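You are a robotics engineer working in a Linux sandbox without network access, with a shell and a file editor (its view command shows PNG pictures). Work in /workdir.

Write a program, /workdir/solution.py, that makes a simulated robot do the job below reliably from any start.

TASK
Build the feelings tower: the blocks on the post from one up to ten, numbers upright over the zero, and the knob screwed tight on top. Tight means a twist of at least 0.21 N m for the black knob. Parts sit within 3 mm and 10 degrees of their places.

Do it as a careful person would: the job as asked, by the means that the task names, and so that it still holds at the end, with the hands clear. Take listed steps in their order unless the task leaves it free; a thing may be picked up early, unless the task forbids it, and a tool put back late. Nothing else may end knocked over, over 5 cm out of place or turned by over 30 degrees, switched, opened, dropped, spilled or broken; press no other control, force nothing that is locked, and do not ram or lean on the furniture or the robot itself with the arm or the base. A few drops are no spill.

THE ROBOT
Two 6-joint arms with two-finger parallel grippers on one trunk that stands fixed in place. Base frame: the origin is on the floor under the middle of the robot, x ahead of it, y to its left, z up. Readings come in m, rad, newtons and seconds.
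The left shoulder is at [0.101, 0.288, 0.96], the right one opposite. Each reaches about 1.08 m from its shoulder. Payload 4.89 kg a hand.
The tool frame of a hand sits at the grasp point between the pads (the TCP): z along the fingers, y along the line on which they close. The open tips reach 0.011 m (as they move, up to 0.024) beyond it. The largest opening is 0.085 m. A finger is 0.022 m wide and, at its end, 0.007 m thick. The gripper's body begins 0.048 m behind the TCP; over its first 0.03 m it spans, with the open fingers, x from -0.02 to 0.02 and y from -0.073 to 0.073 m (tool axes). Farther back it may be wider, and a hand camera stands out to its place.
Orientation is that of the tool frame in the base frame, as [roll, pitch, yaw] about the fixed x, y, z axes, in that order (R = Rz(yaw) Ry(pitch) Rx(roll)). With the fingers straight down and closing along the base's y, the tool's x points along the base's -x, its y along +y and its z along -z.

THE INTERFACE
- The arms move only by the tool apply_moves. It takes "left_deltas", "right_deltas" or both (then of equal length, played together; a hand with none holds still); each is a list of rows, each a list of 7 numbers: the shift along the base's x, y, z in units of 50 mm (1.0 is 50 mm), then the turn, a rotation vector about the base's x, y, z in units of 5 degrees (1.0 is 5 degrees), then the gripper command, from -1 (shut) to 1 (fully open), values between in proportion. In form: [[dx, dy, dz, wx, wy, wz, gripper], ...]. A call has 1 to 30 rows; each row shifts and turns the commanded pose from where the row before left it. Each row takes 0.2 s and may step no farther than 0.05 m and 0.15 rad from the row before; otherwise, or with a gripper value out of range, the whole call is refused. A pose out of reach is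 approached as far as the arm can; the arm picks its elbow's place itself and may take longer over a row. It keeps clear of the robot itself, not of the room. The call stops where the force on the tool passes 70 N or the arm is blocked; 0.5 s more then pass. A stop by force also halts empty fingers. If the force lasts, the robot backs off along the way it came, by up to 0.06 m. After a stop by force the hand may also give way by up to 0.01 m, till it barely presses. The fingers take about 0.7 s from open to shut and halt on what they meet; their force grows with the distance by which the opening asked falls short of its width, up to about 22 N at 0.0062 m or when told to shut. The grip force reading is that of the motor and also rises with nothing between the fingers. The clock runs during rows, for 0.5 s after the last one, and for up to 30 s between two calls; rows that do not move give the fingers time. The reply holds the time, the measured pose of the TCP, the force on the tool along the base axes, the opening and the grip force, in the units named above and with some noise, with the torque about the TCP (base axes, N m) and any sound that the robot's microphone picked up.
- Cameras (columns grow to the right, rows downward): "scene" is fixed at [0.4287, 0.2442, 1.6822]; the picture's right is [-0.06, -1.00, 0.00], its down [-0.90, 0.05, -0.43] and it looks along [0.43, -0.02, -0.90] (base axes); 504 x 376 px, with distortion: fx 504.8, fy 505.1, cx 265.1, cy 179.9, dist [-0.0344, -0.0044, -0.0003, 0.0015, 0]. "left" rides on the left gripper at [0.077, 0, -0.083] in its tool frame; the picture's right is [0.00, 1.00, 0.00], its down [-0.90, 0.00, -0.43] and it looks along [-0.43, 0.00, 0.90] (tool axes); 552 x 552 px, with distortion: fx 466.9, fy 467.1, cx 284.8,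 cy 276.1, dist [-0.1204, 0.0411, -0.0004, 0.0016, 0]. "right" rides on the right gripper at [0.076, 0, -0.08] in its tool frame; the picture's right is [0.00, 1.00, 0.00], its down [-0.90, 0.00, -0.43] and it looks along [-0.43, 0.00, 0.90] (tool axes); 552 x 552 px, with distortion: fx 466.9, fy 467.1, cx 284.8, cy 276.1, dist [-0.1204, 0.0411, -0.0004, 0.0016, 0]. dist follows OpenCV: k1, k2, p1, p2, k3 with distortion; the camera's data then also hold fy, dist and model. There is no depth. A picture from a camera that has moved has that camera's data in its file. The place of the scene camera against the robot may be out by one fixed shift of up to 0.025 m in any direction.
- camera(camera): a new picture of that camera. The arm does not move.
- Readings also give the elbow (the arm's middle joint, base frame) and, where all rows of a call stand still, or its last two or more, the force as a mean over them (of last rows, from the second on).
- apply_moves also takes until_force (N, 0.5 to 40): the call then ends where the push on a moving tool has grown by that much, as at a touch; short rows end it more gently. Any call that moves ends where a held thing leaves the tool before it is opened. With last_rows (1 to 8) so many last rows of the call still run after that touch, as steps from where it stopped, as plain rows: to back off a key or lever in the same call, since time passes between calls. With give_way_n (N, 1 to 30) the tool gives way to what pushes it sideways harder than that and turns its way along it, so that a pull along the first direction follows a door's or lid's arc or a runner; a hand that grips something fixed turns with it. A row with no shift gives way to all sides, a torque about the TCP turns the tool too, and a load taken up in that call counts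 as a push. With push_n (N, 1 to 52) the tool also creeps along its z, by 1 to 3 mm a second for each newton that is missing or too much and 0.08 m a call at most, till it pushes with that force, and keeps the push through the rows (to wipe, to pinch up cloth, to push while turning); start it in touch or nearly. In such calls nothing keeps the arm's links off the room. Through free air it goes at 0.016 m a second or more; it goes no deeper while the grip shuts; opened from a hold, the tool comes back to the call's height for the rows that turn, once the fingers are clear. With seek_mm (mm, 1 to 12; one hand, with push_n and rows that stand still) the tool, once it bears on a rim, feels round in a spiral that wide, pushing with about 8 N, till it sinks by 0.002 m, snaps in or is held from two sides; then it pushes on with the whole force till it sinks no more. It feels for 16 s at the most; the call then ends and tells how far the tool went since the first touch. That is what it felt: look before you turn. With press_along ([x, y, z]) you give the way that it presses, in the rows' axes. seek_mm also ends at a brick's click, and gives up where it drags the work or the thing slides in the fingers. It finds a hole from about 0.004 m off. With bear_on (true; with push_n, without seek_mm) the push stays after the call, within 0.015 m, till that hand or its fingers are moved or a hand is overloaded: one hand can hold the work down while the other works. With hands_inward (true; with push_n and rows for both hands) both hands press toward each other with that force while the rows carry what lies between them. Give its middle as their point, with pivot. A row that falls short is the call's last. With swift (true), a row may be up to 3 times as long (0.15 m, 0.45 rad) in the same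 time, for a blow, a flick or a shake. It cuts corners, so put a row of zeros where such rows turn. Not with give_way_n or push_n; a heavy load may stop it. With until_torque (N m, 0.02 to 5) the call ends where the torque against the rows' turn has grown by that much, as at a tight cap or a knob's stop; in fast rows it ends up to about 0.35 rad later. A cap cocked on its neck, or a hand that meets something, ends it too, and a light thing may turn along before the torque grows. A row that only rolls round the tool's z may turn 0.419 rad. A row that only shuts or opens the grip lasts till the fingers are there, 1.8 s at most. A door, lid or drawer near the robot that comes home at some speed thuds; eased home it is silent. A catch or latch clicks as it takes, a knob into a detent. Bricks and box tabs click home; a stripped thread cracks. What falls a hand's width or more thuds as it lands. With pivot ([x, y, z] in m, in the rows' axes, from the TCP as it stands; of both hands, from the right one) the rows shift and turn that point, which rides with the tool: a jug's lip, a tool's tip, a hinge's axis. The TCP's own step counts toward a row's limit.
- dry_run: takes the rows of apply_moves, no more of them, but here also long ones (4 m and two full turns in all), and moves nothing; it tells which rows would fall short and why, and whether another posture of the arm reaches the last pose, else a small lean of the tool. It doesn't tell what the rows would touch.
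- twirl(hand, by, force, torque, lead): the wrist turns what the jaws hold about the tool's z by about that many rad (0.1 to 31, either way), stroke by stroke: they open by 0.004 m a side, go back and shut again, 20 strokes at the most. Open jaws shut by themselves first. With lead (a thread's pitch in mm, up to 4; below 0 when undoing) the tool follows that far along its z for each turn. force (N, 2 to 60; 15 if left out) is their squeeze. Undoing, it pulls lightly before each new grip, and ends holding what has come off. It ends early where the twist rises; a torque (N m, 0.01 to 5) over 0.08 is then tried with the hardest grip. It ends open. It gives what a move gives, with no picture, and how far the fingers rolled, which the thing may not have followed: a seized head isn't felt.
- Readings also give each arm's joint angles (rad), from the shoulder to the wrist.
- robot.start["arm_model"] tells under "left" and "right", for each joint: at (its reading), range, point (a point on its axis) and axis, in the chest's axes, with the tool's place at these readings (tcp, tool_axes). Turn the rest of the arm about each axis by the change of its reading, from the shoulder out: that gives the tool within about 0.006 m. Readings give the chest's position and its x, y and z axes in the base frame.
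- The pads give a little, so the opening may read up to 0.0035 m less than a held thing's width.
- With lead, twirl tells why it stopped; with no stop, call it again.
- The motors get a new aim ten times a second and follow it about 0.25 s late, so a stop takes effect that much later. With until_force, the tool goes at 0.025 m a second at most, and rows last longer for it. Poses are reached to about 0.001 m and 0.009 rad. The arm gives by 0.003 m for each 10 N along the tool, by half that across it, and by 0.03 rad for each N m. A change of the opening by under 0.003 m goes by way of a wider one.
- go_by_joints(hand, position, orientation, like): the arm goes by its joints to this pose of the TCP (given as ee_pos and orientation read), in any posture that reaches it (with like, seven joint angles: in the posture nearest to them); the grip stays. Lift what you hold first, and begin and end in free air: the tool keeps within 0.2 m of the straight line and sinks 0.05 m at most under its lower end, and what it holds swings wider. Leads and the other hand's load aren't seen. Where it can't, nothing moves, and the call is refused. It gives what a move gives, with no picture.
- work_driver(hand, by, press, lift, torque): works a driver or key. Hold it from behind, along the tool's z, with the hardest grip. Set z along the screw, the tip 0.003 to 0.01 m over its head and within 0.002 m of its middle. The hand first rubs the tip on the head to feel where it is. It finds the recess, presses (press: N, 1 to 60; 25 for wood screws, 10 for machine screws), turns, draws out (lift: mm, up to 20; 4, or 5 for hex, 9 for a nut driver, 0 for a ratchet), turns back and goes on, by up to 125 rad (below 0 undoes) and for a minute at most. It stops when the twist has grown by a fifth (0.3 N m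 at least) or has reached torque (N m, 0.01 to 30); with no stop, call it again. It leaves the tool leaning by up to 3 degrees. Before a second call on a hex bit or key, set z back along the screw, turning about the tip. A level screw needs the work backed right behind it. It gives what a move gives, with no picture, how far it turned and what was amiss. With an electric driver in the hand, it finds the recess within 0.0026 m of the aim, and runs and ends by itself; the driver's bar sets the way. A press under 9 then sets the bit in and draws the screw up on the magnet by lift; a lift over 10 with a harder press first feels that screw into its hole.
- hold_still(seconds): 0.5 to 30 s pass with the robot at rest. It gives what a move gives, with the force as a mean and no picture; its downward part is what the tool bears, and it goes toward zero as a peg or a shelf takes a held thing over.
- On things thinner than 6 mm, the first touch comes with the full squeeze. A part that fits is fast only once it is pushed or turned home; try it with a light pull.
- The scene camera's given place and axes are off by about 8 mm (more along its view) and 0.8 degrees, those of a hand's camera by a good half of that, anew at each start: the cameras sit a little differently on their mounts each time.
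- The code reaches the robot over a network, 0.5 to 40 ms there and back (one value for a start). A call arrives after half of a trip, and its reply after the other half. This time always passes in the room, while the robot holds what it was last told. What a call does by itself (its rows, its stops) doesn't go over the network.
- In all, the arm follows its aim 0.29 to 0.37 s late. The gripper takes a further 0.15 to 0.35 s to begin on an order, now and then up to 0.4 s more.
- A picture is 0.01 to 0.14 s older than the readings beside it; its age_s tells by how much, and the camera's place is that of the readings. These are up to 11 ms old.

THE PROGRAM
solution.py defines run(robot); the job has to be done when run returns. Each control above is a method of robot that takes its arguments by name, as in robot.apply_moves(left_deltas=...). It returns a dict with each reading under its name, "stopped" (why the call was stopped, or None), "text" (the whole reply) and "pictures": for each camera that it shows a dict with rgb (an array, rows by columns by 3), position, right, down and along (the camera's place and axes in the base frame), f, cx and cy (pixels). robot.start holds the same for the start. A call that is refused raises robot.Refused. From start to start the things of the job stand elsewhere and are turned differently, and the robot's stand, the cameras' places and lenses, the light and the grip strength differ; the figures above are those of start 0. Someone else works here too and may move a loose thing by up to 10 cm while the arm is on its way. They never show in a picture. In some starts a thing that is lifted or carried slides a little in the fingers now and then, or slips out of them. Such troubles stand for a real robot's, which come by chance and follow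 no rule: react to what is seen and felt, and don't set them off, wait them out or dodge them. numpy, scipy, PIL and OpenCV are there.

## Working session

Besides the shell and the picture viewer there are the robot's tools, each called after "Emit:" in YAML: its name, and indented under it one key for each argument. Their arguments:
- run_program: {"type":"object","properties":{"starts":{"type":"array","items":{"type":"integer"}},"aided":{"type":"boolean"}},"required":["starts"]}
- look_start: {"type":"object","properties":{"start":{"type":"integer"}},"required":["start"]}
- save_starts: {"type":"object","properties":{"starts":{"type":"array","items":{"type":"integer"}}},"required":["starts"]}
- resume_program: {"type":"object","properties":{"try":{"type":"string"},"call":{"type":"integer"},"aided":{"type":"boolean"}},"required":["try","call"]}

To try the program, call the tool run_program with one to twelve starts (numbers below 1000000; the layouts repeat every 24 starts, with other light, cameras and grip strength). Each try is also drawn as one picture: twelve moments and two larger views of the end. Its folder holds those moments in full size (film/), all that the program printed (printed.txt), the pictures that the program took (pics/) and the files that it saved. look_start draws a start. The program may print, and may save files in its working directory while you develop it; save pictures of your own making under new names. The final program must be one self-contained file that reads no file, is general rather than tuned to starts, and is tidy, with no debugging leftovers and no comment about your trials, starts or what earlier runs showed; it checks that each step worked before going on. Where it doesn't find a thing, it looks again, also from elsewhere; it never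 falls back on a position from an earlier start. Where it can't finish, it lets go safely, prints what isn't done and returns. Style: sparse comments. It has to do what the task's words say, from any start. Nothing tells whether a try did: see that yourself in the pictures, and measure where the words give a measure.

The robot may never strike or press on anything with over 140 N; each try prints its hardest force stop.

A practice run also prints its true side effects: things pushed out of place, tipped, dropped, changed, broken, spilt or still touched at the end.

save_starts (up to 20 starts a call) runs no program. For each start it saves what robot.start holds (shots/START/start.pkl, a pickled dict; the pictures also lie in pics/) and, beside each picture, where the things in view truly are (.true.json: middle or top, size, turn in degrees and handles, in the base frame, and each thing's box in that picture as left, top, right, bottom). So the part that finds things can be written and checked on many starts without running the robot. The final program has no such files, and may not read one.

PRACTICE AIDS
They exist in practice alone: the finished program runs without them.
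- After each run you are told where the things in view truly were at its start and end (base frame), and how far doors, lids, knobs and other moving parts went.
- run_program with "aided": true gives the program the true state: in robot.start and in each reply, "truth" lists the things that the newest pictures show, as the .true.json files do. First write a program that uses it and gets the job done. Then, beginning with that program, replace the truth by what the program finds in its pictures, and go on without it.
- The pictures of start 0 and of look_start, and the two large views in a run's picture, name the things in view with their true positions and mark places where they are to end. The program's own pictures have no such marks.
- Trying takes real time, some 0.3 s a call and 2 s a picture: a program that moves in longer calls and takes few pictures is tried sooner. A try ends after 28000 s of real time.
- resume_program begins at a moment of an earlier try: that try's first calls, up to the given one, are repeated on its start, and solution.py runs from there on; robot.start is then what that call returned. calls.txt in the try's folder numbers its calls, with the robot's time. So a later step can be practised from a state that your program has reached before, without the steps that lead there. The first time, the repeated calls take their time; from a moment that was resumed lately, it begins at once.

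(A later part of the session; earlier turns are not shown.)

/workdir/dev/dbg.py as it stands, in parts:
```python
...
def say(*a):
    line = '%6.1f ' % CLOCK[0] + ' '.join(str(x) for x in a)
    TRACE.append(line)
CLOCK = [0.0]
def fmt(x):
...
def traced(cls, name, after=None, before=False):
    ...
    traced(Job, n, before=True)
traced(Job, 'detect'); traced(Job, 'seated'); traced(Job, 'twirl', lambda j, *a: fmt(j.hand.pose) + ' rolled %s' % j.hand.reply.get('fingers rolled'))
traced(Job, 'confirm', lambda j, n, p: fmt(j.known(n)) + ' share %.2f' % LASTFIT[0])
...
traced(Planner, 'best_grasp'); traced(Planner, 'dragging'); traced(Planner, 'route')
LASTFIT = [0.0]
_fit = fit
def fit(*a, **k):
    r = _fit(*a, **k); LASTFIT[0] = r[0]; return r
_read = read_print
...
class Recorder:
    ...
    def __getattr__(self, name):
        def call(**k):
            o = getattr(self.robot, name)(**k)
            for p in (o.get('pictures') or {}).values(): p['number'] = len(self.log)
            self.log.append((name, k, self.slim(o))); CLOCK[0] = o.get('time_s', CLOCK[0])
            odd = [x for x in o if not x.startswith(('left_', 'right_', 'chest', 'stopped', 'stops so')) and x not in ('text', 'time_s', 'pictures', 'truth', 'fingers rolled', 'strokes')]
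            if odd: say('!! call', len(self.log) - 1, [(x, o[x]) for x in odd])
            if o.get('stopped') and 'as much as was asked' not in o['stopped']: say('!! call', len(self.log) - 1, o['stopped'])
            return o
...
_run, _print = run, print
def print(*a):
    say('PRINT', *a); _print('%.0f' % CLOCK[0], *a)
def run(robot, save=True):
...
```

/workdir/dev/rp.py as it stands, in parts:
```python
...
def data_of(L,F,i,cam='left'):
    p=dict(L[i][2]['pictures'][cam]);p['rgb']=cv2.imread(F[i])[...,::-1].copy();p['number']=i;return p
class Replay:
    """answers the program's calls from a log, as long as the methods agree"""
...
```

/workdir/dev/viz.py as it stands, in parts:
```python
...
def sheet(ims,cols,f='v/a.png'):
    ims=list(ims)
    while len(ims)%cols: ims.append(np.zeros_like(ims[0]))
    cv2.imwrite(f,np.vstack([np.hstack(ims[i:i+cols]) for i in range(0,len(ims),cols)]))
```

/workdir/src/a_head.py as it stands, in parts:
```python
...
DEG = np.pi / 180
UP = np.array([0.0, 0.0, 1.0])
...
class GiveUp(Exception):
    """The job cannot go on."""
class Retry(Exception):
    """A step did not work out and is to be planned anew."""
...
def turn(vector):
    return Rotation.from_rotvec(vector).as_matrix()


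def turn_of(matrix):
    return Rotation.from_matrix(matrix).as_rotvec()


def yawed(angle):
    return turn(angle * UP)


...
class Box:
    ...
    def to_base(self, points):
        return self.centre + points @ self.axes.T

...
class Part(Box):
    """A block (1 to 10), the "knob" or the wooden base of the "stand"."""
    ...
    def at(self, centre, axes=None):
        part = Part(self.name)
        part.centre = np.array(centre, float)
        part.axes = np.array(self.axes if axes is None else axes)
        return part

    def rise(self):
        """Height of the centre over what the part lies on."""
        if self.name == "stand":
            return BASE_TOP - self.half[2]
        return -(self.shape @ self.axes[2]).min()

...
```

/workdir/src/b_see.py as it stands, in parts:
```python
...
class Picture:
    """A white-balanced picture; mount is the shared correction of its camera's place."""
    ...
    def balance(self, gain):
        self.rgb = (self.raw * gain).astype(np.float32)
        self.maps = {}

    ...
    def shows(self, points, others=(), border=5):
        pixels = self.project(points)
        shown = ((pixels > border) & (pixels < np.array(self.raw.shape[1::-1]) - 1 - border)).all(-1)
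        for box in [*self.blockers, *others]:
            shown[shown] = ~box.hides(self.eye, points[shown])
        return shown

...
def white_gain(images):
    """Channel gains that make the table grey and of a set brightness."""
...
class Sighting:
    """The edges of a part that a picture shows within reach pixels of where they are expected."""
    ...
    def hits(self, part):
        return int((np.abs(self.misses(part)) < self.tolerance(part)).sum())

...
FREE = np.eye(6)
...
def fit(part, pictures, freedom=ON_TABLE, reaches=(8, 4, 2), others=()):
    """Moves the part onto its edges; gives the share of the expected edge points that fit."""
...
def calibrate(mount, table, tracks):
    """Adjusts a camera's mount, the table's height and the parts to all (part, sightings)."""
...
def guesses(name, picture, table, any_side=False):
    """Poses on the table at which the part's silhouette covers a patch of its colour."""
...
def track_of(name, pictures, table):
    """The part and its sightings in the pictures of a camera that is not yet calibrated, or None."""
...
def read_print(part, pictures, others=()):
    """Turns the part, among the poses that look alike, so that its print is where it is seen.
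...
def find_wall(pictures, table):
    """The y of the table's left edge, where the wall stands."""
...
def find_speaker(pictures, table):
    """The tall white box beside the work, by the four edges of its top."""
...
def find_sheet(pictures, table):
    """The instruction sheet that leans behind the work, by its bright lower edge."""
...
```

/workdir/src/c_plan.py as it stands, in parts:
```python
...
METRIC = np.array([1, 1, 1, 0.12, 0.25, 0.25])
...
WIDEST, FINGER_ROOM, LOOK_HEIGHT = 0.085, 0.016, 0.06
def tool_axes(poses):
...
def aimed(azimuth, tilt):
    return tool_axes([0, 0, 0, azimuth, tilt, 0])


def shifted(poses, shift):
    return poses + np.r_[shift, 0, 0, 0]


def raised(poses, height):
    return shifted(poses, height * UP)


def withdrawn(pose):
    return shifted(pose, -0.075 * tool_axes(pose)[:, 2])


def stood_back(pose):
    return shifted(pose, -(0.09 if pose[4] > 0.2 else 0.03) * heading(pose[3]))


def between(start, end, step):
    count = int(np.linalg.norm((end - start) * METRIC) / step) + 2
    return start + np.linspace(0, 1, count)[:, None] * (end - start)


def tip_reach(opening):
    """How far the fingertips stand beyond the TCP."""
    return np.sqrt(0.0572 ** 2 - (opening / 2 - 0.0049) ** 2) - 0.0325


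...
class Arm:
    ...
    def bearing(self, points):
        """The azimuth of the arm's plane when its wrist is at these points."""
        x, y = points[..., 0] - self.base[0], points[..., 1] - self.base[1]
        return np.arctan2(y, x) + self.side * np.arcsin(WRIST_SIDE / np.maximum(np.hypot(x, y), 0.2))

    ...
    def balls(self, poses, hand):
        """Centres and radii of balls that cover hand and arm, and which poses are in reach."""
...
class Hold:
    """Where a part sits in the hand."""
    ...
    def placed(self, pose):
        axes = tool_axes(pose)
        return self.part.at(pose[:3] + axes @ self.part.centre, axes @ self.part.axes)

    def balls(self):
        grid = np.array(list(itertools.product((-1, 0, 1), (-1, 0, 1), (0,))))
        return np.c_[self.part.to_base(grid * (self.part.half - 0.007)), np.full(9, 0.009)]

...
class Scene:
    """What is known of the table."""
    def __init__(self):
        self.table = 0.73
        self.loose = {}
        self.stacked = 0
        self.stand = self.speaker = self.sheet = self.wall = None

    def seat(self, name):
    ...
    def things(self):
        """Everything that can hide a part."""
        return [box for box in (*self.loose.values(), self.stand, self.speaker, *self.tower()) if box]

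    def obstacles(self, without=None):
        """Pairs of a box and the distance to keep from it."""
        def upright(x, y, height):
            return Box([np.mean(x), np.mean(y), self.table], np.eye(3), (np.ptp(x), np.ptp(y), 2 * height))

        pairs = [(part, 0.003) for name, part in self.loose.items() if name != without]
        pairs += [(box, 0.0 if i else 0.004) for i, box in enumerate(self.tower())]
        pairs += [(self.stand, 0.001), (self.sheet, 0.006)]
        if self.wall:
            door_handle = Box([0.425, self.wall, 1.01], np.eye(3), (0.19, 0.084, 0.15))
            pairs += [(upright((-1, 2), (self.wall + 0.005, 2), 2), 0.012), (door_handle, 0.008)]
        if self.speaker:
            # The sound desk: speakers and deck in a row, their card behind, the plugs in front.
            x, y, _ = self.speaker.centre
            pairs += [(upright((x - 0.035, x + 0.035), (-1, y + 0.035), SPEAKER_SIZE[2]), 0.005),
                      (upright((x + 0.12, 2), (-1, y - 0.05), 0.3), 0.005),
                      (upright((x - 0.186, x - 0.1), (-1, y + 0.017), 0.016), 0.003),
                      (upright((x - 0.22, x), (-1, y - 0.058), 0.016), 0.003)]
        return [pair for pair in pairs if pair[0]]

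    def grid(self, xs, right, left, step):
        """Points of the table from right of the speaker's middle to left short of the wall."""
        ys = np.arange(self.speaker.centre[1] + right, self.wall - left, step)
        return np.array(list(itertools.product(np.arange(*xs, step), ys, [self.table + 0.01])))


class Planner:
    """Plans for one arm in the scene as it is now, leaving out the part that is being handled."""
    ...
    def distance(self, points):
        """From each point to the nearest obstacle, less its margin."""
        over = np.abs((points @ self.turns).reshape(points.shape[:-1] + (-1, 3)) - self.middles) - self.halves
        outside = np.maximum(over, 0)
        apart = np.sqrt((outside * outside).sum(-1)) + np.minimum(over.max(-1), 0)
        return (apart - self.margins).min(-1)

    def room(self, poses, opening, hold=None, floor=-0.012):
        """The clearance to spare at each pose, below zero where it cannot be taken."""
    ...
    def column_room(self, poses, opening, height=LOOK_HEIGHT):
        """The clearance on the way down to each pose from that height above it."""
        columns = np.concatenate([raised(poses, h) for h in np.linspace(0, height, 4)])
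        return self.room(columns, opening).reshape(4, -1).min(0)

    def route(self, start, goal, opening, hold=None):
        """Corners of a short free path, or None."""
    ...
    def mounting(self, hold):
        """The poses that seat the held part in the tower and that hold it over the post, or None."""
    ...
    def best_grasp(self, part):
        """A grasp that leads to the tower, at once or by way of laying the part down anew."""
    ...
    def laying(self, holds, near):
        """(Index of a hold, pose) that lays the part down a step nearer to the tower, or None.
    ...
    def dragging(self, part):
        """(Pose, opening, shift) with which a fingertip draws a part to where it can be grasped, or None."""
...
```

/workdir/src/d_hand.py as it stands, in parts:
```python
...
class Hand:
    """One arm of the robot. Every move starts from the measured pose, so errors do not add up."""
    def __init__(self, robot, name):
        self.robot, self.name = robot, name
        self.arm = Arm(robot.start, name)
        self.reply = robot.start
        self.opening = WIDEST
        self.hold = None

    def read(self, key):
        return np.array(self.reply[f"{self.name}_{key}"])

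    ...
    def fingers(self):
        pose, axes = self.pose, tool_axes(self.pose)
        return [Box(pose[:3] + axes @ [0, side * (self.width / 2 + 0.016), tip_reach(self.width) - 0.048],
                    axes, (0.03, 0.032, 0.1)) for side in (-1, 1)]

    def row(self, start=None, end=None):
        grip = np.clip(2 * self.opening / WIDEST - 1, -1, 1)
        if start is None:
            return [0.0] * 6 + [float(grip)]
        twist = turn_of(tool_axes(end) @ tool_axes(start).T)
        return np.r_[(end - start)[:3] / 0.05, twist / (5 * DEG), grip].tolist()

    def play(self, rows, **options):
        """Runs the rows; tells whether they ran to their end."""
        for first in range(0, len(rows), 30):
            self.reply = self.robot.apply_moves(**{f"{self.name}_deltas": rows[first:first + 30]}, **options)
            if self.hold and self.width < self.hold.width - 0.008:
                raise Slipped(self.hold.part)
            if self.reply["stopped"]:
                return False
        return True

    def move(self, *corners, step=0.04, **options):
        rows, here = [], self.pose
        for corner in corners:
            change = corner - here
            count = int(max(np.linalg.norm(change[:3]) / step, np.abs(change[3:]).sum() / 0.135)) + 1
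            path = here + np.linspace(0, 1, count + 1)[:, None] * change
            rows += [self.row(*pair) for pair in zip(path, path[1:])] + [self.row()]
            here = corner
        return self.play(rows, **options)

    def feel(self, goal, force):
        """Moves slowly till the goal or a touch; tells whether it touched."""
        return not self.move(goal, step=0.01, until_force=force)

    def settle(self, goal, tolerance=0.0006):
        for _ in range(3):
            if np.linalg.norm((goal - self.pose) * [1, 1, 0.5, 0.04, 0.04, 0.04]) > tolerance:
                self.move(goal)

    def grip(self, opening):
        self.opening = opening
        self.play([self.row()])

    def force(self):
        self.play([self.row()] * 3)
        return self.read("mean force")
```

```bash
cd /workdir && python - <<'EOF'
def sub(f,a,b,n=1):
    s=open(f).read(); assert s.count(a)>=1,(f,a); assert n!=1 or s.count(a)==1,(f,a,s.count(a)); open(f,'w').write(s.replace(a,b))
B,C,D,E='src/b_see.py','src/c_plan.py','src/d_hand.py','src/e_job.py'
sub(C,"""        self.stacked = 0
        self.stand =""","""        self.stacked = 0
        self.unseen = []
        self.stand =""")
sub(C,"pairs += [(self.stand, 0.001), (self.sheet, 0.006)]","pairs += [(self.stand, 0.001), (self.sheet, 0.006), *((box, 0.0) for box in self.unseen)]")
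sub(D,"""        self.hold = None

    def read""","""        self.hold = None
        self.leant = False

    def read""")
sub(D,"""            if self.hold and self.width""","""            self.leant |= "leant on" in self.reply["text"]
            if self.hold and self.width""")
sub(D,"""        rows, here = [], self.pose
""","""        rows, here, self.leant = [], self.pose, False
""")
sub(D,"""    def row(self, start""","""    def fingertips(self):
        pose, axes = self.pose, tool_axes(self.pose)
        return [Box(pose[:3] + axes @ [0, side * (self.width / 2 + 0.004), tip_reach(self.width)], axes, [0.008] * 3)
                for side in (-1, 1)]

    def row(self, start""")
EOF
cat > src/e_job.py <<'EOF'


# ---------------------------------------------------------------- the job

BLOCKS = range(1, 11)
RIGHT_REST = np.array([0.48, -0.33, 1.1, 0, 0, 0])
SURVEY = np.array([(0.70, 0.35, 1.08, 0, 0, 0), (0.80, 0.34, 1.03, 90, 0, 0), (0.80, 0.03, 1.03, 90, 0, 0),
                   (0.74, 0.00, 1.07, 0, 0, 0), (0.68, 0.17, 1.00, 0, 25, 0),
                   (0.80, 0.20, 1.03, -90, 10, 0)]) * [1, 1, 1, DEG, DEG, DEG]
THREAD_LEAD_MM, TIGHT_TORQUE = 1.25, 0.34


class Job:
    def __init__(self, robot):
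        self.robot = robot
        self.hand, self.helper = Hand(robot, "left"), Hand(robot, "right")
        self.scene = Scene()
        self.mount, self.gain = np.zeros(6), np.ones(3)
        self.tracks = {}
        self.unmoved = set()
        self.doubted = set()
        self.pictures = {}
        self.last_seen = {}
        self.latest = None
        self.tight = False

    def planner(self, without=None):
        return Planner(self.scene, self.hand.arm, without, self.helper.balls())

    def travel(self, goal, opening=None):
        """Takes the left hand to the goal by a free path."""
        hand = self.hand
        if opening is not None:
            hand.opening = opening
        for _ in range(3):
            start = hand.pose
            path = self.planner().route(start, goal, hand.hold.width if hand.hold else hand.opening, hand.hold)
            if path is None:
                raise Retry("there is no free path")
            ended = hand.move(*path, step=0.03 if hand.hold else 0.04)
            if hand.leant:
                hand.arm.swell += 0.005
                self.back_off([start, *path])
            elif ended and np.linalg.norm(hand.pose[:3] - goal[:3]) < 0.01:
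                return
        raise Retry("the hand did not get there")

    def back_off(self, corners):
        """Goes back to the corner of the path that the hand passed last."""
        here = self.hand.pose
        off = [np.linalg.norm((between(*leg, 0.01) - here) * METRIC, axis=1).min() for leg in zip(corners, corners[1:])]
        self.hand.move(corners[np.argmin(off)])

    # ------------------------------------------------------------ looking

    def snap(self):
        hand = self.hand
        data = self.robot.camera(camera=hand.name)["pictures"][hand.name]
        held = [hand.hold.placed(hand.pose)] if hand.hold else []
        self.latest = Picture(data, self.mount, self.gain, hand.fingers() + held)
        return self.latest

    def look(self):
        """Takes a picture and notes which of the parts are no longer where they were."""
        picture = self.snap()
        for part in (*self.scene.loose.values(), self.scene.stand):
            sighting = Sighting(part, picture, 4, self.scene.things())
            if sighting.in_view > 0.7 and sighting.expected > 20 and len(sighting.points) < 0.25 * sighting.expected:
                self.doubted.add(part.name)
        for name in self.doubted - {"knob", "stand"}:
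            self.detect(name, [picture])
        return picture

    def known(self, name):
        return self.scene.stand if name == "stand" else self.scene.loose.get(name)

    def note(self, part, pictures):
        """Takes a part's new place into the scene."""
        if part.name == "stand":
            self.scene.stand = part
        else:
            self.scene.loose[part.name] = part
        self.last_seen[part.name] = part.centre
        self.pictures[part.name] = list(pictures)
        self.doubted.discard(part.name)

    def others(self, name):
        """What may hide the part."""
        tower = self.scene.tower() if name == "stand" and name in self.doubted else []
        return [box for box in self.scene.things()[:-len(tower) or None] if box is not self.known(name)]

    def on_table(self, part):
        scene, (x, y, _) = self.scene, part.centre
        fixed = [box for box in (scene.sheet, scene.speaker, None if part.name == "stand" else scene.stand) if box]
        return x > 0.58 and y < scene.wall and all(box.distance(part.centre) > 0.004 for box in fixed)

    def detect(self, name, pictures, any_side=False):
        """Looks for the part on the table in these pictures; notes and returns it if it is found."""
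        others, tried, best = self.others(name), [], (0.0, None)
        for picture in pictures:
            for part in guesses(name, picture, self.scene.table, any_side):
                if not self.on_table(part) or any(np.linalg.norm(part.centre - at) < 0.004 for at in tried):
                    continue
                share, sightings = fit(part, pictures, others=others)
                tried += [part.centre] * (share > 0.6)
                views = sum(sighting.in_view for sighting in sightings)
                if share > (0.58 if name == "knob" else 0.66) and views > (1.3 if name == "knob" else 0.55):
                    best = max(best, (share + 0.05 * min(views, 3), part), key=lambda option: option[0])
        if best[1]:
            self.note(best[1], pictures)
            self.unmoved.discard(name)
        return best[1]

    def survey(self):
        """Looks the table over, calibrates the hand's camera on the parts and finds the room."""
        scene = self.scene
        self.helper.move(RIGHT_REST)
        pictures = []
        for pose in SURVEY:
            self.hand.move(pose, pose)
            pictures.append(self.snap())
        self.gain = white_gain([picture.raw for picture in pictures])
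        for picture in pictures:
            picture.balance(self.gain)
        tracks = [track for track in (track_of(name, pictures, scene.table) for name in (*BLOCKS, "stand")) if track]
        if len(tracks) < 4:
            raise GiveUp("too few of the tower's parts are in sight")
        scene.table = calibrate(self.mount, scene.table, tracks)
        for picture in pictures:
            picture.maps.clear()
        scene.wall, scene.sheet = find_wall(pictures, scene.table), find_sheet(pictures, scene.table)
        scene.speaker = find_speaker(pictures, scene.table)
        for part, _ in tracks:
            self.note(part, pictures)
        for reach in (3, 2):
            for part, kept in tracks:
                sightings = [Sighting(part, picture, reach, scene.things()) for picture in pictures]
                kept[:] = [s for s in sightings if s.in_view > 0.3 and s.hits(part) > 0.5 * s.expected]
            scene.table = calibrate(self.mount, scene.table, tracks)
        self.tracks = {part.name: (part.at(part.centre), sightings) for part, sightings in tracks}
        self.unmoved = set(self.tracks) - {"stand"}
        for name in ("stand", *BLOCKS, "knob"):
            if not self.known(name) and not self.detect(name, pictures):
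                self.doubted.add(name)
        self.locate("stand")

    def recalibrate(self, name, picture):
        """Adds a close view of a block that still lies as in the survey to the calibration."""
        scene, (surveyed, sightings) = self.scene, self.tracks[name]
        part = surveyed.at(surveyed.centre)
        share, close = fit(part, [picture], reaches=(6, 3, 2), others=self.others(name))
        if share > 0.7 and part.offset(surveyed) < 0.0015:
            sightings += close
            rise = calibrate(self.mount, scene.table, list(self.tracks.values())) - scene.table
            scene.table += rise
            for part in (*scene.loose.values(), scene.stand):
                part.centre[2] += rise
        self.unmoved.discard(name)

    def view(self, points, weights, pictures):
        """Moves to a new view of the points and takes a picture; None if there is no such view."""
        hand = self.hand
        earlier = [picture.eye for picture in pictures]
        planner = self.planner()
        planner.random = np.random.default_rng(int(10 * hand.reply["time_s"]))
        pose = planner.view(hand.pose, points, weights, hand.hold.width if hand.hold else WIDEST, hand.hold, earlier)
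        if pose is None:
            return None
        self.travel(pose, None if hand.hold else WIDEST)
        return self.look()

    def view_part(self, part, pictures=()):
        return self.view(part.to_base(part.shape), np.ones(len(part.shape)), pictures)

    def search(self, name):
        """Looks from view to view, outward from where the part was last seen, till it is found."""
        scene = self.scene
        cells = scene.grid((0.6, 1.1), -0.15, 0.005, 0.025)
        cells = cells[(scene.sheet.distance(cells) > 0.01) & (scene.speaker.distance(cells) > 0.01)]
        apart = np.linalg.norm(cells[:, :2] - self.last_seen.get(name, cells.mean(0))[:2], axis=1)
        weights, pictures = np.exp(-apart / 0.08), []
        for attempt in range(15):
            picture = self.view(cells, weights, pictures) if attempt else self.look()
            if picture is None:
                break
            pictures.append(picture)
            weights[picture.shows(cells, scene.things(), 30)] *= 0.2
            if self.detect(name, pictures[-3:], any_side=True) or self.detect(name, pictures[-1:], any_side=True):
                return
        raise GiveUp(f"{Part(name)} is nowhere to be seen")

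    def locate(self, name):
        """The part as it lies, with the side that carries its print made sure of."""
        if name in self.doubted:
            self.search(name)
        for _ in range(4):
            part, pictures = self.known(name), self.pictures[name]
            if name == "knob" or not pictures or read_print(part, pictures, self.scene.things()) > 0.45:
                break
            picture = self.view_part(part, pictures)
            if picture and not self.confirm(name, picture):
                raise Retry(f"{part} is not where it was")
        return self.known(name)

    def confirm(self, name, picture):
        """Measures the part anew near its known place; tells whether it was there."""
        if name in self.unmoved:
            self.recalibrate(name, picture)
        old = self.known(name)
        for reaches in ((6, 3, 2), (16, 8, 4, 2)):
            part = old.at(old.centre)
            share, sightings = fit(part, [picture], reaches=reaches, others=self.others(name))
            if share > (0.4 if name == "knob" else 0.6) and sightings[0].in_view > 0.3:
                self.note(part, self.pictures[name][-6:] * (part.offset(old) < 0.002) + [picture])
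                return True
        self.doubted.add(name)
        return False

    def inspect(self):
        """Measures how the held part sits in the fingers; tells whether it was made out there."""
        hand = self.hand
        picture = self.look()
        pose, blockers, picture.blockers = hand.pose, picture.blockers, []
        axes, expected = tool_axes(pose), hand.hold.placed(pose)
        freedom = np.c_[FREE[:, :3], np.r_[0, 0, 0, axes[:, 1]]] if expected.is_block else FREE[:, :3]
        enough = 0.62 if expected.is_block else 0.4
        tries = [(0, (14, 7, 3, 3)), (0, (40, 20, 10, 5, 3)), (0.4, (30, 15, 7, 3)), (-0.4, (30, 15, 7, 3))]
        share, best = 0.0, expected
        for pitch, reaches in tries[:4 if expected.is_block else 2]:
            if share < enough:
                part = expected.at(expected.centre, turn(pitch * axes[:, 1]) @ expected.axes)
                share, best = max((share, best), (fit(part, [picture], freedom, reaches)[0], part),
                                  key=lambda option: option[0])
        seen = share > enough - 0.2
        if seen and best.is_block:
            turned = best.at(best.centre)
            best = turned if read_print(turned, [picture]) > 0.6 else best
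        if seen:
            hand.hold = Hold(best, pose[:3], axes)
        picture.blockers = blockers[:-1] + [hand.hold.placed(pose)]
        return seen

    def seated(self, name, picture):
        """Whether the picture shows the part at its place in the tower."""
        seat, part = self.scene.seat(name), self.scene.seat(name)
        share, sightings = fit(part, [picture], FREE[:, [2, 5] if part.is_block else [2]], (8, 4, 3))
        return share > 0.4 and sightings[0].in_view > 0.4 and abs(part.centre[2] - seat.centre[2]) < 0.003

    # ------------------------------------------------------------ handling

    def approach(self, name, pose, opening):
        """Brings the open fingers over the grasp and looks closely; returns the corrected grasp."""
        hand, part = self.hand, self.known(name)
        before = part.at(part.centre)
        self.travel(raised(pose, LOOK_HEIGHT), opening)
        picture = self.look()
        if self.known(name) is part and not self.confirm(name, picture):
            self.detect(name, [picture])
        if name in self.doubted:
            raise Retry(f"{part} is not where it was")
        part = self.locate(name)
        turned = turn_of(part.axes @ before.axes.T) if part.is_block else np.zeros(3)
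        if np.linalg.norm(part.centre - before.centre) > 0.004 or np.linalg.norm(turned) > 6 * DEG:
            raise Retry(f"{part} lies otherwise than thought")
        if np.linalg.norm(hand.pose[:3] - pose[:3]) > 1.2 * LOOK_HEIGHT:
            self.travel(raised(pose, LOOK_HEIGHT), opening)
        return self.planner(name).grasp(part, pose[3] + turned[2], pose[4])

    def descend(self, name, pose):
        """Lowers the open fingers round the part, or comes up again from what is in their way."""
        hand, scene, part = self.hand, self.scene, self.known(name)
        hand.move(raised(pose, 0.028))
        stopped = hand.leant or hand.feel(pose, 6) and hand.pose[2] > pose[2] + 0.004
        if hand.leant:
            hand.arm.swell += 0.005
        elif not stopped:
            return hand.settle(pose, 0.0012)
        tips = hand.fingertips()
        hand.move(raised(pose, LOOK_HEIGHT))
        doubted, self.doubted = self.doubted | {name}, self.doubted | set(scene.loose)
        self.look()
        self.doubted &= doubted
        if name not in self.doubted and np.linalg.norm(self.known(name).centre - part.centre) < 0.003:
            scene.unseen += tips
        raise Retry(f"the hand met something on its way down to {part}")

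    def pick(self, name):
        """Takes the part in a grasp that leads to the tower, or brings it nearer to one."""
        hand, part = self.hand, self.locate(name)
        grasp = self.planner(name).best_grasp(part)
        if grasp is None:
            return self.drag(part)
        width, opening = grasp[1].width, grasp[1].opening
        pose = self.approach(name, grasp[0], opening)
        self.descend(name, pose)
        hand.grip(0.0)
        if not -0.005 < hand.width - width < 0.004:
            hand.grip(opening)
            hand.move(raised(pose, LOOK_HEIGHT))
            self.doubted.add(name)
            raise Retry(f"the fingers did not close on {part}")
        self.scene.unseen.clear()
        hand.hold = Hold(self.scene.loose.pop(name), hand.pose[:3], tool_axes(hand.pose))
        hand.move(raised(pose, LOOK_HEIGHT), step=0.03)
        if not self.inspect() and part.is_block:
            hand.feel(pose, 4)
            self.note(self.let_go(lambda here: raised(here, LOOK_HEIGHT)), [])
            self.doubted.add(name)
            raise Retry(f"{part} is not seen in the fingers")

    def drag(self, part):
        """Draws a part out of a corner with one fingertip."""
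        hand = self.hand
        plan = self.planner(part.name).dragging(part)
        if plan is None:
            self.scene.unseen.clear()
            print(f"No way to get at {part} was found; looking again")
        else:
            pose, opening, shift = plan
            self.travel(raised(pose, 0.025), opening)
            hand.settle(raised(pose, 0.025))
            if hand.feel(raised(pose, -0.005), 3) or hand.pose[2] < pose[2]:
                hand.move(shifted(raised(hand.pose, -0.001), shift), step=0.006)
                self.note(part.at(part.centre + shift), [])
            hand.move(raised(hand.pose, 0.025))
        self.doubted.add(part.name)

    def let_go(self, then):
        """Opens the fingers and takes them away; returns the part as it was left."""
        hand = self.hand
        hold, hand.hold = hand.hold, None
        part = hold.placed(hand.pose)
        hand.grip(hold.opening)
        hand.move(then(hand.pose))
        return part

    def lay_down(self):
        hand = self.hand
        for _ in range(3):
            plan = self.planner().laying([hand.hold], self.last_seen[hand.hold.part.name])
            if plan is None:
                raise GiveUp(f"there is no place to lay {hand.hold.part} down")
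            pose = plan[1]
            self.travel(raised(pose, 0.03))
            hand.feel(raised(pose, -0.001), 4)
            if hand.pose[2] < pose[2] + 0.008:
                break
            hand.move(raised(pose, LOOK_HEIGHT))
            self.inspect()
        part = self.let_go(lambda here: raised(here, LOOK_HEIGHT))
        lowest = np.abs(part.axes[2]).argmax()
        up = part.axes[:, lowest] * np.sign(part.axes[2, lowest])
        part.axes = turn(np.cross(up, UP)) @ part.axes
        part.centre[2] = self.scene.table + part.rise()
        self.note(part, [])

    def line_up(self):
        """Brings the held part over the post; returns the pose that seats it, or None."""
        hand = self.hand
        poses = self.planner().mounting(hand.hold)
        if poses is None:
            return None
        self.travel(stood_back(poses[1]))
        self.inspect()
        if not self.confirm("stand", self.latest):
            raise Retry("the stand is not where it was")
        for _ in range(3):
            poses = self.planner().mounting(hand.hold)
            if poses is None:
                return None
            if np.linalg.norm(hand.pose[:3] - poses[1][:3]) < 0.004:
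                hand.settle(poses[1])
                return poses[0]
            hand.move(poses[1], step=0.03)
            self.inspect()
        return None

    def thread(self, name):
        """Carries the held block down the post to its seat and lets it go there."""
        hand, scene = self.hand, self.scene
        for _ in range(3):
            goal = self.line_up()
            if goal is None:
                return self.lay_down()
            over = hand.pose
            on_post = max(goal[2], over[2] - 0.034)
            hand.feel(np.r_[goal[:2], on_post - 0.001, goal[3:]], 7)
            if hand.pose[2] < on_post + 0.008:
                break
            hand.move(over)
        else:
            return self.lay_down()
        for attempt in range(6):
            if hand.pose[2] < goal[2] + 0.002:
                break
            if attempt:
                self.inspect()
                gap = hand.hold.placed(hand.pose).centre[2] - scene.seat(name).centre[2]
                goal[2] = hand.pose[2] - gap
                if gap < 0.002:
                    break
            goal[:2] = hand.pose[:2] + np.clip(0.0004 * hand.force()[:2], -0.002, 0.002)
            hand.feel(raised(goal, -0.001), 8 + 2 * attempt)
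        self.let_go(withdrawn)
        self.last_seen[name] = scene.stand.centre
        if not self.seated(name, self.look()):
            self.doubted.add(name)
            raise Retry(f"block {name} is not at its seat")
        scene.stacked = name

    def screw(self):
        """Sets the held knob on the stud and turns it tight while the right hand holds the stand."""
        hand = self.hand
        goal = self.line_up()
        if goal is None:
            return self.lay_down()
        hand.feel(goal, 3)
        hand.hold = None
        self.last_seen["knob"] = self.scene.stand.centre
        self.twirl(4 * np.pi)
        self.seated("knob", self.look())
        self.hold_stand()
        for _ in range(5):
            stop = self.twirl(5 * np.pi)
            self.seated("knob", self.look())
            if "torque asked for" in stop:
                self.tight = True
                break
        self.release_stand()
        hand.move(raised(hand.pose, 0.03))
        self.seated("knob", self.look())

    def twirl(self, angle):
        hand = self.hand
        hand.reply = self.robot.twirl(hand=hand.name, by=angle, force=15, torque=TIGHT_TORQUE, lead=THREAD_LEAD_MM)
        hand.opening = hand.width
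        return hand.reply["stopped"] or ""

    def helper_planner(self):
        return Planner(self.scene, self.helper.arm, None, self.hand.balls())

    def hold_stand(self):
        helper, stand, planner = self.helper, self.scene.stand, self.helper_planner()
        spots = stand.to_base(np.array([(x, y, stand.half[2]) for x in (-0.046, -0.023, 0, 0.023, 0.046)
                                        for y in (-0.033, 0, 0.033)]))
        poses = np.array([(*spot - aimed(azimuth, tilt) @ [0.011, 0, tip_reach(0)], azimuth, tilt, 0)
                          for spot in spots for tilt in np.array([35, 42, 50]) * DEG
                          for azimuth in helper.arm.bearing(spot) + np.arange(-40, 41, 10) * DEG])
        rooms = planner.column_room(raised(poses, 0.015), 0.0, 0.02) - 0.005 * poses[:, 4]
        pose = poses[rooms.argmax()]
        path = rooms.max() > -0.005 and planner.route(helper.pose, raised(pose, 0.02), 0.0)
        if not path:
            raise GiveUp("the right hand cannot reach the stand to hold it")
        helper.opening = 0.0
        helper.move(*path)
        helper.feel(raised(pose, -0.004), 4)
        helper.play([helper.row()] * 8, push_n=20, press_along=[0, 0, -1], bear_on=True)

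    def release_stand(self):
        helper = self.helper
        if np.linalg.norm(helper.pose[:3] - RIGHT_REST[:3]) > 0.05:
            helper.move(raised(helper.pose, 0.025))
            helper.move(*self.helper_planner().route(helper.pose, RIGHT_REST, 0.0) or [withdrawn(helper.pose)])

    def done(self, name):
        return self.tight if name == "knob" else self.scene.stacked >= name

    def add(self, name):
        """Puts one part into the tower, planning anew whenever something goes amiss."""
        hand = self.hand
        for _ in range(16):
            try:
                if "stand" in self.doubted:
                    self.locate("stand")
                if not hand.hold:
                    self.pick(name)
                if hand.hold:
                    self.screw() if name == "knob" else self.thread(name)
            except Slipped:
                print(f"{Part(name)} slipped from the fingers")
                self.last_seen[name] = hand.hold.placed(hand.pose).centre
                self.doubted.add(name)
                hand.hold = None
            except Retry as reason:
                print(f"Trying again: {reason}")
            if self.done(name):
                return
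        raise GiveUp(f"{Part(name)} could not be put on")

    def build(self):
        self.survey()
        for name in (*BLOCKS, "knob"):
            self.add(name)
        for _ in range(2):
            self.view_part(self.scene.seat("knob"), [self.latest])
            self.seated("knob", self.latest)


def run(robot):
    job = Job(robot)
    try:
        job.build()
        print("The tower is built and the knob is tight.")
    except (GiveUp, robot.Refused) as reason:
        print(f"Stopped: {reason}.")
EOF
python - <<'EOF'
def sub(f,a,b,n=1):
    s=open(f).read(); assert s.count(a)>=1,(f,a); assert n!=1 or s.count(a)==1,(f,a,s.count(a)); open(f,'w').write(s.replace(a,b))
sub('/workdir/src/a_head.py','''    def rise(self):''','''    def offset(self, other):
        return float(np.abs(self.to_base(self.shape) - other.to_base(self.shape)).max())

    def rise(self):''')
D='/workdir/dev/dbg.py'
sub(D,"'stopped', 'stops so')) and x not in ('text',","'stopped', 'stops so', 'hardest')) and 'joints allow' not in x and x not in ('taken', 'text',")
sub(D,"traced(Job, 'seated')","traced(Job, 'seated', lambda j, *a: fmt(LASTFIT[1]) + ' share %.2f' % LASTFIT[0])")
sub(D,"LASTFIT = [0.0]","LASTFIT = [0.0, None]")
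sub(D,"LASTFIT[0] = r[0];","LASTFIT[:] = r[0], a[0];")
sub(D,"""    say('PRINT', *a); _print('%.0f' % CLOCK[0], *a)""","""    say('PRINT', *a); _print('%.0f' % CLOCK[0], *a)""")
EOF
./mk.sh; cat > dev/w2.py <<'EOF'
# in-hand print check on recorded inspect pictures
from rp import *; import re
for d in sys.argv[1:]:
    R=Replay(d);job=Job(R)
    try: job.survey()
    except Replay.End as e: print(e)
    print(job.scene.wall,job.scene.table)
    for line in open(d+'/trace.txt'):
        m=re.search(r'inspect -> pic(\d+) hold\S+ \S+ \S+ (\d+)\[(.*?)\] yaw (\S+) up (\S+) share (\S+)',line)
        if not m or float(m[6])<.6: continue
        pic=Picture(data_of(R.L,R.F,int(m[1])),job.mount,job.gain)
        p=Part(int(m[2])).at(np.array(eval(m[3]))/1e3,yawed(float(m[4])*DEG));sh=fit(p,[pic],FREE,(8,4,3))[0]
        out=[]
        for k in (0,180,90)[:3 if p.name==1 else 2]:
            q=p.at(p.centre,p.axes@yawed(k*DEG));l=read_print(q,[pic]);out.append('%s%.2f'%('ok ' if np.abs(q.axes-p.axes).max()<.1 else 'BAD ',l))
        print(m[1],p.name,'%.2f'%sh,out)
EOF
OMP_NUM_THREADS=1 python dev/w2.py runs/007_start13 runs/007_start16
```

```text
0.667 0.7299454723423653
23 1 0.97 ['ok 0.05', 'ok 0.00', 'BAD 0.00']
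37 1 0.85 ['ok 1.05', 'ok 1.00', 'ok 1.00']
39 1 0.85 ['ok 1.05', 'ok 1.00', 'ok 1.00']
57 2 0.87 ['ok 1.05', 'ok 1.00']
59 2 0.88 ['ok 1.05', 'ok 1.00']
75 3 0.81 ['ok 1.05', 'ok 1.00']
87 3 0.77 ['ok 1.05', 'ok 1.00']
89 3 0.77 ['ok 1.05', 'ok 1.00']
91 3 0.77 ['ok 1.05', 'ok 1.00']
92 3 0.77 ['ok 1.05', 'ok 1.00']
104 3 0.78 ['ok 1.05', 'ok 1.00']
105 3 0.79 ['ok 1.05', 'ok 1.00']
117 3 0.78 ['ok 1.05', 'ok 1.00']
118 3 0.78 ['ok 1.05', 'ok 1.00']
129 3 0.86 ['ok 1.05', 'ok 1.00']
143 3 0.83 ['ok 1.05', 'ok 1.00']
155 3 0.80 ['ok 1.05', 'ok 1.00']
168 3 0.76 ['ok 1.05', 'ok 1.00']
170 3 0.77 ['ok 1.05', 'ok 1.00']
187 4 0.98 ['ok 1.05', 'ok 1.00']
200 4 0.87 ['ok 1.05', 'ok 1.00']
202 4 0.87 ['ok 1.05', 'ok 1.00']
209 4 0.87 ['ok 1.05', 'ok 1.00']
211 4 0.87 ['ok 1.05', 'ok 1.00']
213 4 0.87 ['ok 1.05', 'ok 1.00']
230 5 0.86 ['ok 1.05', 'ok 1.00']
232 5 0.86 ['ok 1.05', 'ok 1.00']
248 6 0.88 ['ok 1.05', 'ok 1.00']
250 6 0.87 ['ok 1.05', 'ok 1.00']
266 7 0.85 ['ok 1.05', 'ok 1.00']
278 7 0.87 ['ok 1.05', 'ok 1.00']
280 7 0.88 ['ok 1.05', 'ok 1.00']
297 8 0.87 ['ok 1.05', 'ok 1.00']
299 8 0.87 ['ok 1.05', 'ok 1.00']
0.718 0.7307895037543424
20 1 0.81 ['ok 1.05', 'ok 1.00', 'ok 1.00']
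33 1 0.82 ['ok 1.05', 'ok 1.00', 'ok 1.00']
37 1 0.83 ['ok 1.05', 'ok 1.00', 'ok 1.00']
39 1 0.83 ['ok 1.05', 'ok 1.00', 'ok 1.00']
62 2 0.86 ['ok 1.05', 'ok 1.00']
64 2 0.88 ['ok 1.05', 'ok 1.00']
82 3 0.74 ['ok 1.05', 'ok 1.00']
84 3 0.77 ['ok 1.05', 'ok 1.00']
102 4 0.86 ['ok 1.05', 'ok 1.00']
104 4 0.86 ['ok 1.05', 'ok 1.00']
122 5 0.87 ['ok 1.05', 'ok 1.00']
124 5 0.86 ['ok 1.05', 'ok 1.00']
152 6 0.86 ['ok 1.05', 'ok 1.00']
164 6 0.85 ['ok 1.05', 'ok 1.00']
166 6 0.88 ['ok 1.05', 'ok 1.00']
182 7 0.84 ['ok 1.05', 'ok 1.00']
184 7 0.84 ['ok 1.05', 'ok 1.00']
199 8 0.86 ['ok 1.05', 'ok 1.00']
201 8 0.86 ['ok 1.05', 'ok 1.00']
227 9 0.88 ['ok 1.05', 'ok 1.00']
229 9 0.88 ['ok 1.05', 'ok 1.00']
```

Emit:
run_program:
  starts: [37,28,45,27]

```text
start 37: the program ran to its end; ended at 609 s after 279 calls; force stops 0; side effects: none; picture: runs/008_start37/film.png
truly, at the start (base frame, m): tower stand middle [0.85, 0.287, 0.839], turned -67.0 degrees; number one block middle [0.737, 0.154, 0.739], turned 72.0 degrees; number two block middle [0.671, 0.175, 0.739], turned 1.0 degrees; number three block middle [0.801, 0.422, 0.739], turned 22.0 degrees; number four block middle [0.829, 0.161, 0.739], turned -169.0 degrees; number five block middle [0.72, 0.483, 0.739], turned -33.0 degrees; number six block middle [0.916, 0.125, 0.739], turned -135.0 degrees; number seven block middle [0.669, 0.397, 0.739], turned -140.0 degrees; number eight block middle [0.754, 0.073, 0.739], turned -180.0 degrees; number nine block middle [0.698, 0.248, 0.739], turned -39.0 degrees; number ten block middle [0.64, 0.112, 0.739], turned 4.0 degrees; black knob middle [0.79, 0.502, 0.741], turned -63.0 degrees; blue plug middle [0.646, -0.078, 0.737],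 turned 0.0 degrees; green plug middle [0.68, -0.002, 0.737], turned 0.0 degrees; white plug middle [0.714, -0.078, 0.737], turned 0.0 degrees; red plug middle [0.748, -0.002, 0.737], turned 0.0 degrees
truly, at the end (base frame, m): tower stand middle [0.85, 0.287, 0.839], turned -67.0 degrees; number one block middle [0.851, 0.287, 0.767], turned -67.0 degrees; number two block middle [0.85, 0.287, 0.785], turned -67.0 degrees; number three block middle [0.85, 0.286, 0.803], turned -67.0 degrees; number four block middle [0.851, 0.286, 0.821], turned -67.0 degrees; number five block middle [0.85, 0.287, 0.839], turned -67.0 degrees; number six block middle [0.851, 0.286, 0.857], turned -67.0 degrees; number seven block middle [0.85, 0.287, 0.875], turned -67.0 degrees; number eight block middle [0.85, 0.286, 0.893], turned -67.0 degrees; number nine block middle [0.851, 0.287, 0.911], turned -67.0 degrees; number ten block middle [0.85, 0.287, 0.929], turned -67.0 degrees; black knob middle [0.85, 0.287, 0.948], turned -104.0 degrees
609 The tower is built and the knob is tight.
calls 280 cpu 37 odd 1

start 28: the program ran to its end; ended at 911 s after 381 calls; force stops 0; side effects: none; picture: runs/008_start28/film.png
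truly, at the start (base frame, m): tower stand middle [0.793, 0.202, 0.839], turned -94.0 degrees; number one block middle [0.941, -0.02, 0.739], turned 15.0 degrees; number two block middle [0.723, 0.438, 0.739], turned 158.0 degrees; number three block middle [0.905, 0.308, 0.739], turned 104.0 degrees; number four block middle [0.666, 0.176, 0.739], turned -137.0 degrees; number five block middle [0.875, 0.498, 0.739], turned -72.0 degrees; number six block middle [0.9, 0.125, 0.739], turned 177.0 degrees; number seven block middle [0.725, 0.344, 0.739], turned -121.0 degrees; number eight block middle [0.804, 0.065, 0.739], turned 95.0 degrees; number nine block middle [0.826, 0.338, 0.739], turned -76.0 degrees; number ten block middle [0.658, 0.063, 0.739], turned -114.0 degrees; black knob middle [0.901, 0.205, 0.741], turned 136.0 degrees; blue plug middle [0.646, -0.128, 0.737], turned 0.0 degrees; green plug middle [0.68, -0.052, 0.737], turned 0.0 degrees; white plug middle [0.714, -0.128, 0.737], turned 0.0 degrees; red plug middle [0.748, -0.052, 0.737], turned 0.0 degrees
truly, at the end (base frame, m): tower stand middle [0.792, 0.201, 0.839], turned -95.0 degrees; number one block middle [0.793, 0.201, 0.767], turned -95.0 degrees; number two block middle [0.792, 0.201, 0.785], turned -95.0 degrees; number three block middle [0.792, 0.201, 0.803], turned -95.0 degrees; number four block middle [0.792, 0.202, 0.821], turned -95.0 degrees; number five block middle [0.793, 0.201, 0.839], turned -95.0 degrees; number six block middle [0.793, 0.201, 0.857], turned -95.0 degrees; number seven block middle [0.793, 0.201, 0.875], turned -95.0 degrees; number eight block middle [0.792, 0.202, 0.893], turned -95.0 degrees; number nine block middle [0.792, 0.202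, 0.911], turned -95.0 degrees; number ten block middle [0.792, 0.201, 0.929], turned -95.0 degrees; black knob middle [0.792, 0.201, 0.948], turned 139.0 degrees; green plug middle [0.68, -0.052, 0.737], turned 0.0 degrees; red plug middle [0.748, -0.052, 0.737], turned 0.0 degrees; blue plug middle [0.646, -0.128, 0.737], turned 0.0 degrees
294 Trying again: block 1 lies otherwise than thought
911 The tower is built and the knob is tight.
calls 382 cpu 134 odd 6

start 45: the program ran to its end; ended at 671 s after 305 calls; force stops 0; side effects: none; picture: runs/008_start45/film.png
truly, at the start (base frame, m): tower stand middle [0.897, 0.192, 0.839], turned -172.0 degrees; number one block middle [0.67, 0.192, 0.739], turned -73.0 degrees; number two block middle [0.832, 0.339, 0.739], turned 113.0 degrees; number three block middle [0.648, 0.353, 0.739], turned 129.0 degrees; number four block middle [0.73, 0.323, 0.739], turned 151.0 degrees; number five block middle [0.794, 0.079, 0.739], turned 121.0 degrees; number six block middle [0.754, 0.197, 0.739], turned 34.0 degrees; number seven block middle [0.76, 0.506, 0.739], turned 25.0 degrees; number eight block middle [0.943, 0.053, 0.739], turned -39.0 degrees; number nine block middle [0.848, 0.473, 0.739], turned -64.0 degrees; number ten block middle [0.66, 0.034, 0.739], turned -4.0 degrees; black knob middle [0.914, 0.335, 0.741], turned -74.0 degrees; door lever middle [0.439, 0.666, 1.021], turned to -0.0 degrees (shut 0.0, open 40.0); green plug middle [0.68, -0.052, 0.737], turned 0.0 degrees; blue plug middle [0.646, -0.128, 0.737], turned 0.0 degrees; white plug middle [0.714, -0.128, 0.737], turned 0.0 degrees
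truly, at the end (base frame, m): tower stand middle [0.897, 0.192, 0.839], turned -172.0 degrees; number one block middle [0.898, 0.192, 0.767], turned -172.0 degrees; number two block middle [0.897, 0.192, 0.785], turned -172.0 degrees; number three block middle [0.898, 0.192, 0.803], turned -172.0 degrees; number four block middle [0.897, 0.192, 0.821], turned -172.0 degrees; number five block middle [0.897, 0.192, 0.839], turned -172.0 degrees; number six block middle [0.897, 0.192, 0.857], turned -173.0 degrees; number seven block middle [0.897, 0.192, 0.875], turned -172.0 degrees; number eight block middle [0.897, 0.192, 0.893], turned -172.0 degrees; number nine block middle [0.897, 0.192, 0.911], turned -172.0 degrees; number ten block middle [0.897, 0.192, 0.929], turned -173.0 degrees; black knob middle [0.897, 0.192, 0.948], turned -104.0 degrees; leaflet middle [1.118, 0.138, 0.863], turned -92.0 degrees; red plug middle [0.748, -0.052, 0.737], turned 0.0 degrees; blue plug middle [0.646, -0.128, 0.737], turned 0.0 degrees
truly, parts that move: door lever turns from 0 (shut) to 40 (open) degrees: -0 at the start, -0 to -0 on the way, -0 at the end; door turns from 0 (shut) to 100 (open) degrees: 0 at the start, 0 to 0 on the way, 0 at the end
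671 The tower is built and the knob is tight.
calls 306 cpu 39 odd 1

start 27: the program ran to its end; ended at 718 s after 338 calls; force stops 0; side effects: none; picture: runs/008_start27/film.png
truly, at the start (base frame, m): tower stand middle [0.808, 0.234, 0.839], turned -90.0 degrees; number one block middle [0.907, 0.208, 0.739], turned -59.0 degrees; number two block middle [0.852, 0.37, 0.739], turned 31.0 degrees; number three block middle [0.713, 0.424, 0.739], turned -21.0 degrees; number four block middle [0.77, 0.111, 0.739], turned -64.0 degrees; number five block middle [0.71, 0.336, 0.739], turned 121.0 degrees; number six block middle [0.917, 0.082, 0.739], turned -41.0 degrees; number seven block middle [0.684, 0.544, 0.739], turned 29.0 degrees; number eight block middle [0.917, 0.29, 0.739], turned 68.0 degrees; number nine block middle [0.922, 0.384, 0.739], turned 103.0 degrees; number ten block middle [0.677, 0.053, 0.739], turned -44.0 degrees; black knob middle [0.797, 0.497, 0.741], turned 143.0 degrees; blue plug middle [0.646, -0.128, 0.737], turned 0.0 degrees; green plug middle [0.68, -0.052, 0.737], turned 0.0 degrees; white plug middle [0.714, -0.128, 0.737], turned 0.0 degrees; red plug middle [0.748, -0.052, 0.737], turned 0.0 degrees
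truly, at the end (base frame, m): tower stand middle [0.805, 0.236, 0.839], turned -85.0 degrees; number one block middle [0.805, 0.235, 0.767], turned -85.0 degrees; number two block middle [0.806, 0.236, 0.785], turned -85.0 degrees; number three block middle [0.806, 0.236, 0.803], turned -85.0 degrees; number four block middle [0.806, 0.236, 0.821], turned -85.0 degrees; number five block middle [0.805, 0.235, 0.839], turned -85.0 degrees; number six block middle [0.805, 0.235, 0.857], turned -85.0 degrees; number seven block middle [0.805, 0.235, 0.875], turned -85.0 degrees; number eight block middle [0.805, 0.235, 0.893], turned -85.0 degrees; number nine block middle [0.805, 0.236, 0.911], turned -85.0 degrees; number ten block middle [0.805, 0.236, 0.929], turned -85.0 degrees; black knob middle [0.805, 0.236, 0.948], turned 49.0 degrees; blue plug middle [0.646, -0.128, 0.737], turned 0.0 degrees
truly, parts that move: door turns from 0 (shut) to 100 (open) degrees: 0 at the start, 0 to 0 on the way, 0 at the end
347 Trying again: the fingers did not close on block 8
718 The tower is built and the knob is tight.
calls 339 cpu 59 odd 1
```

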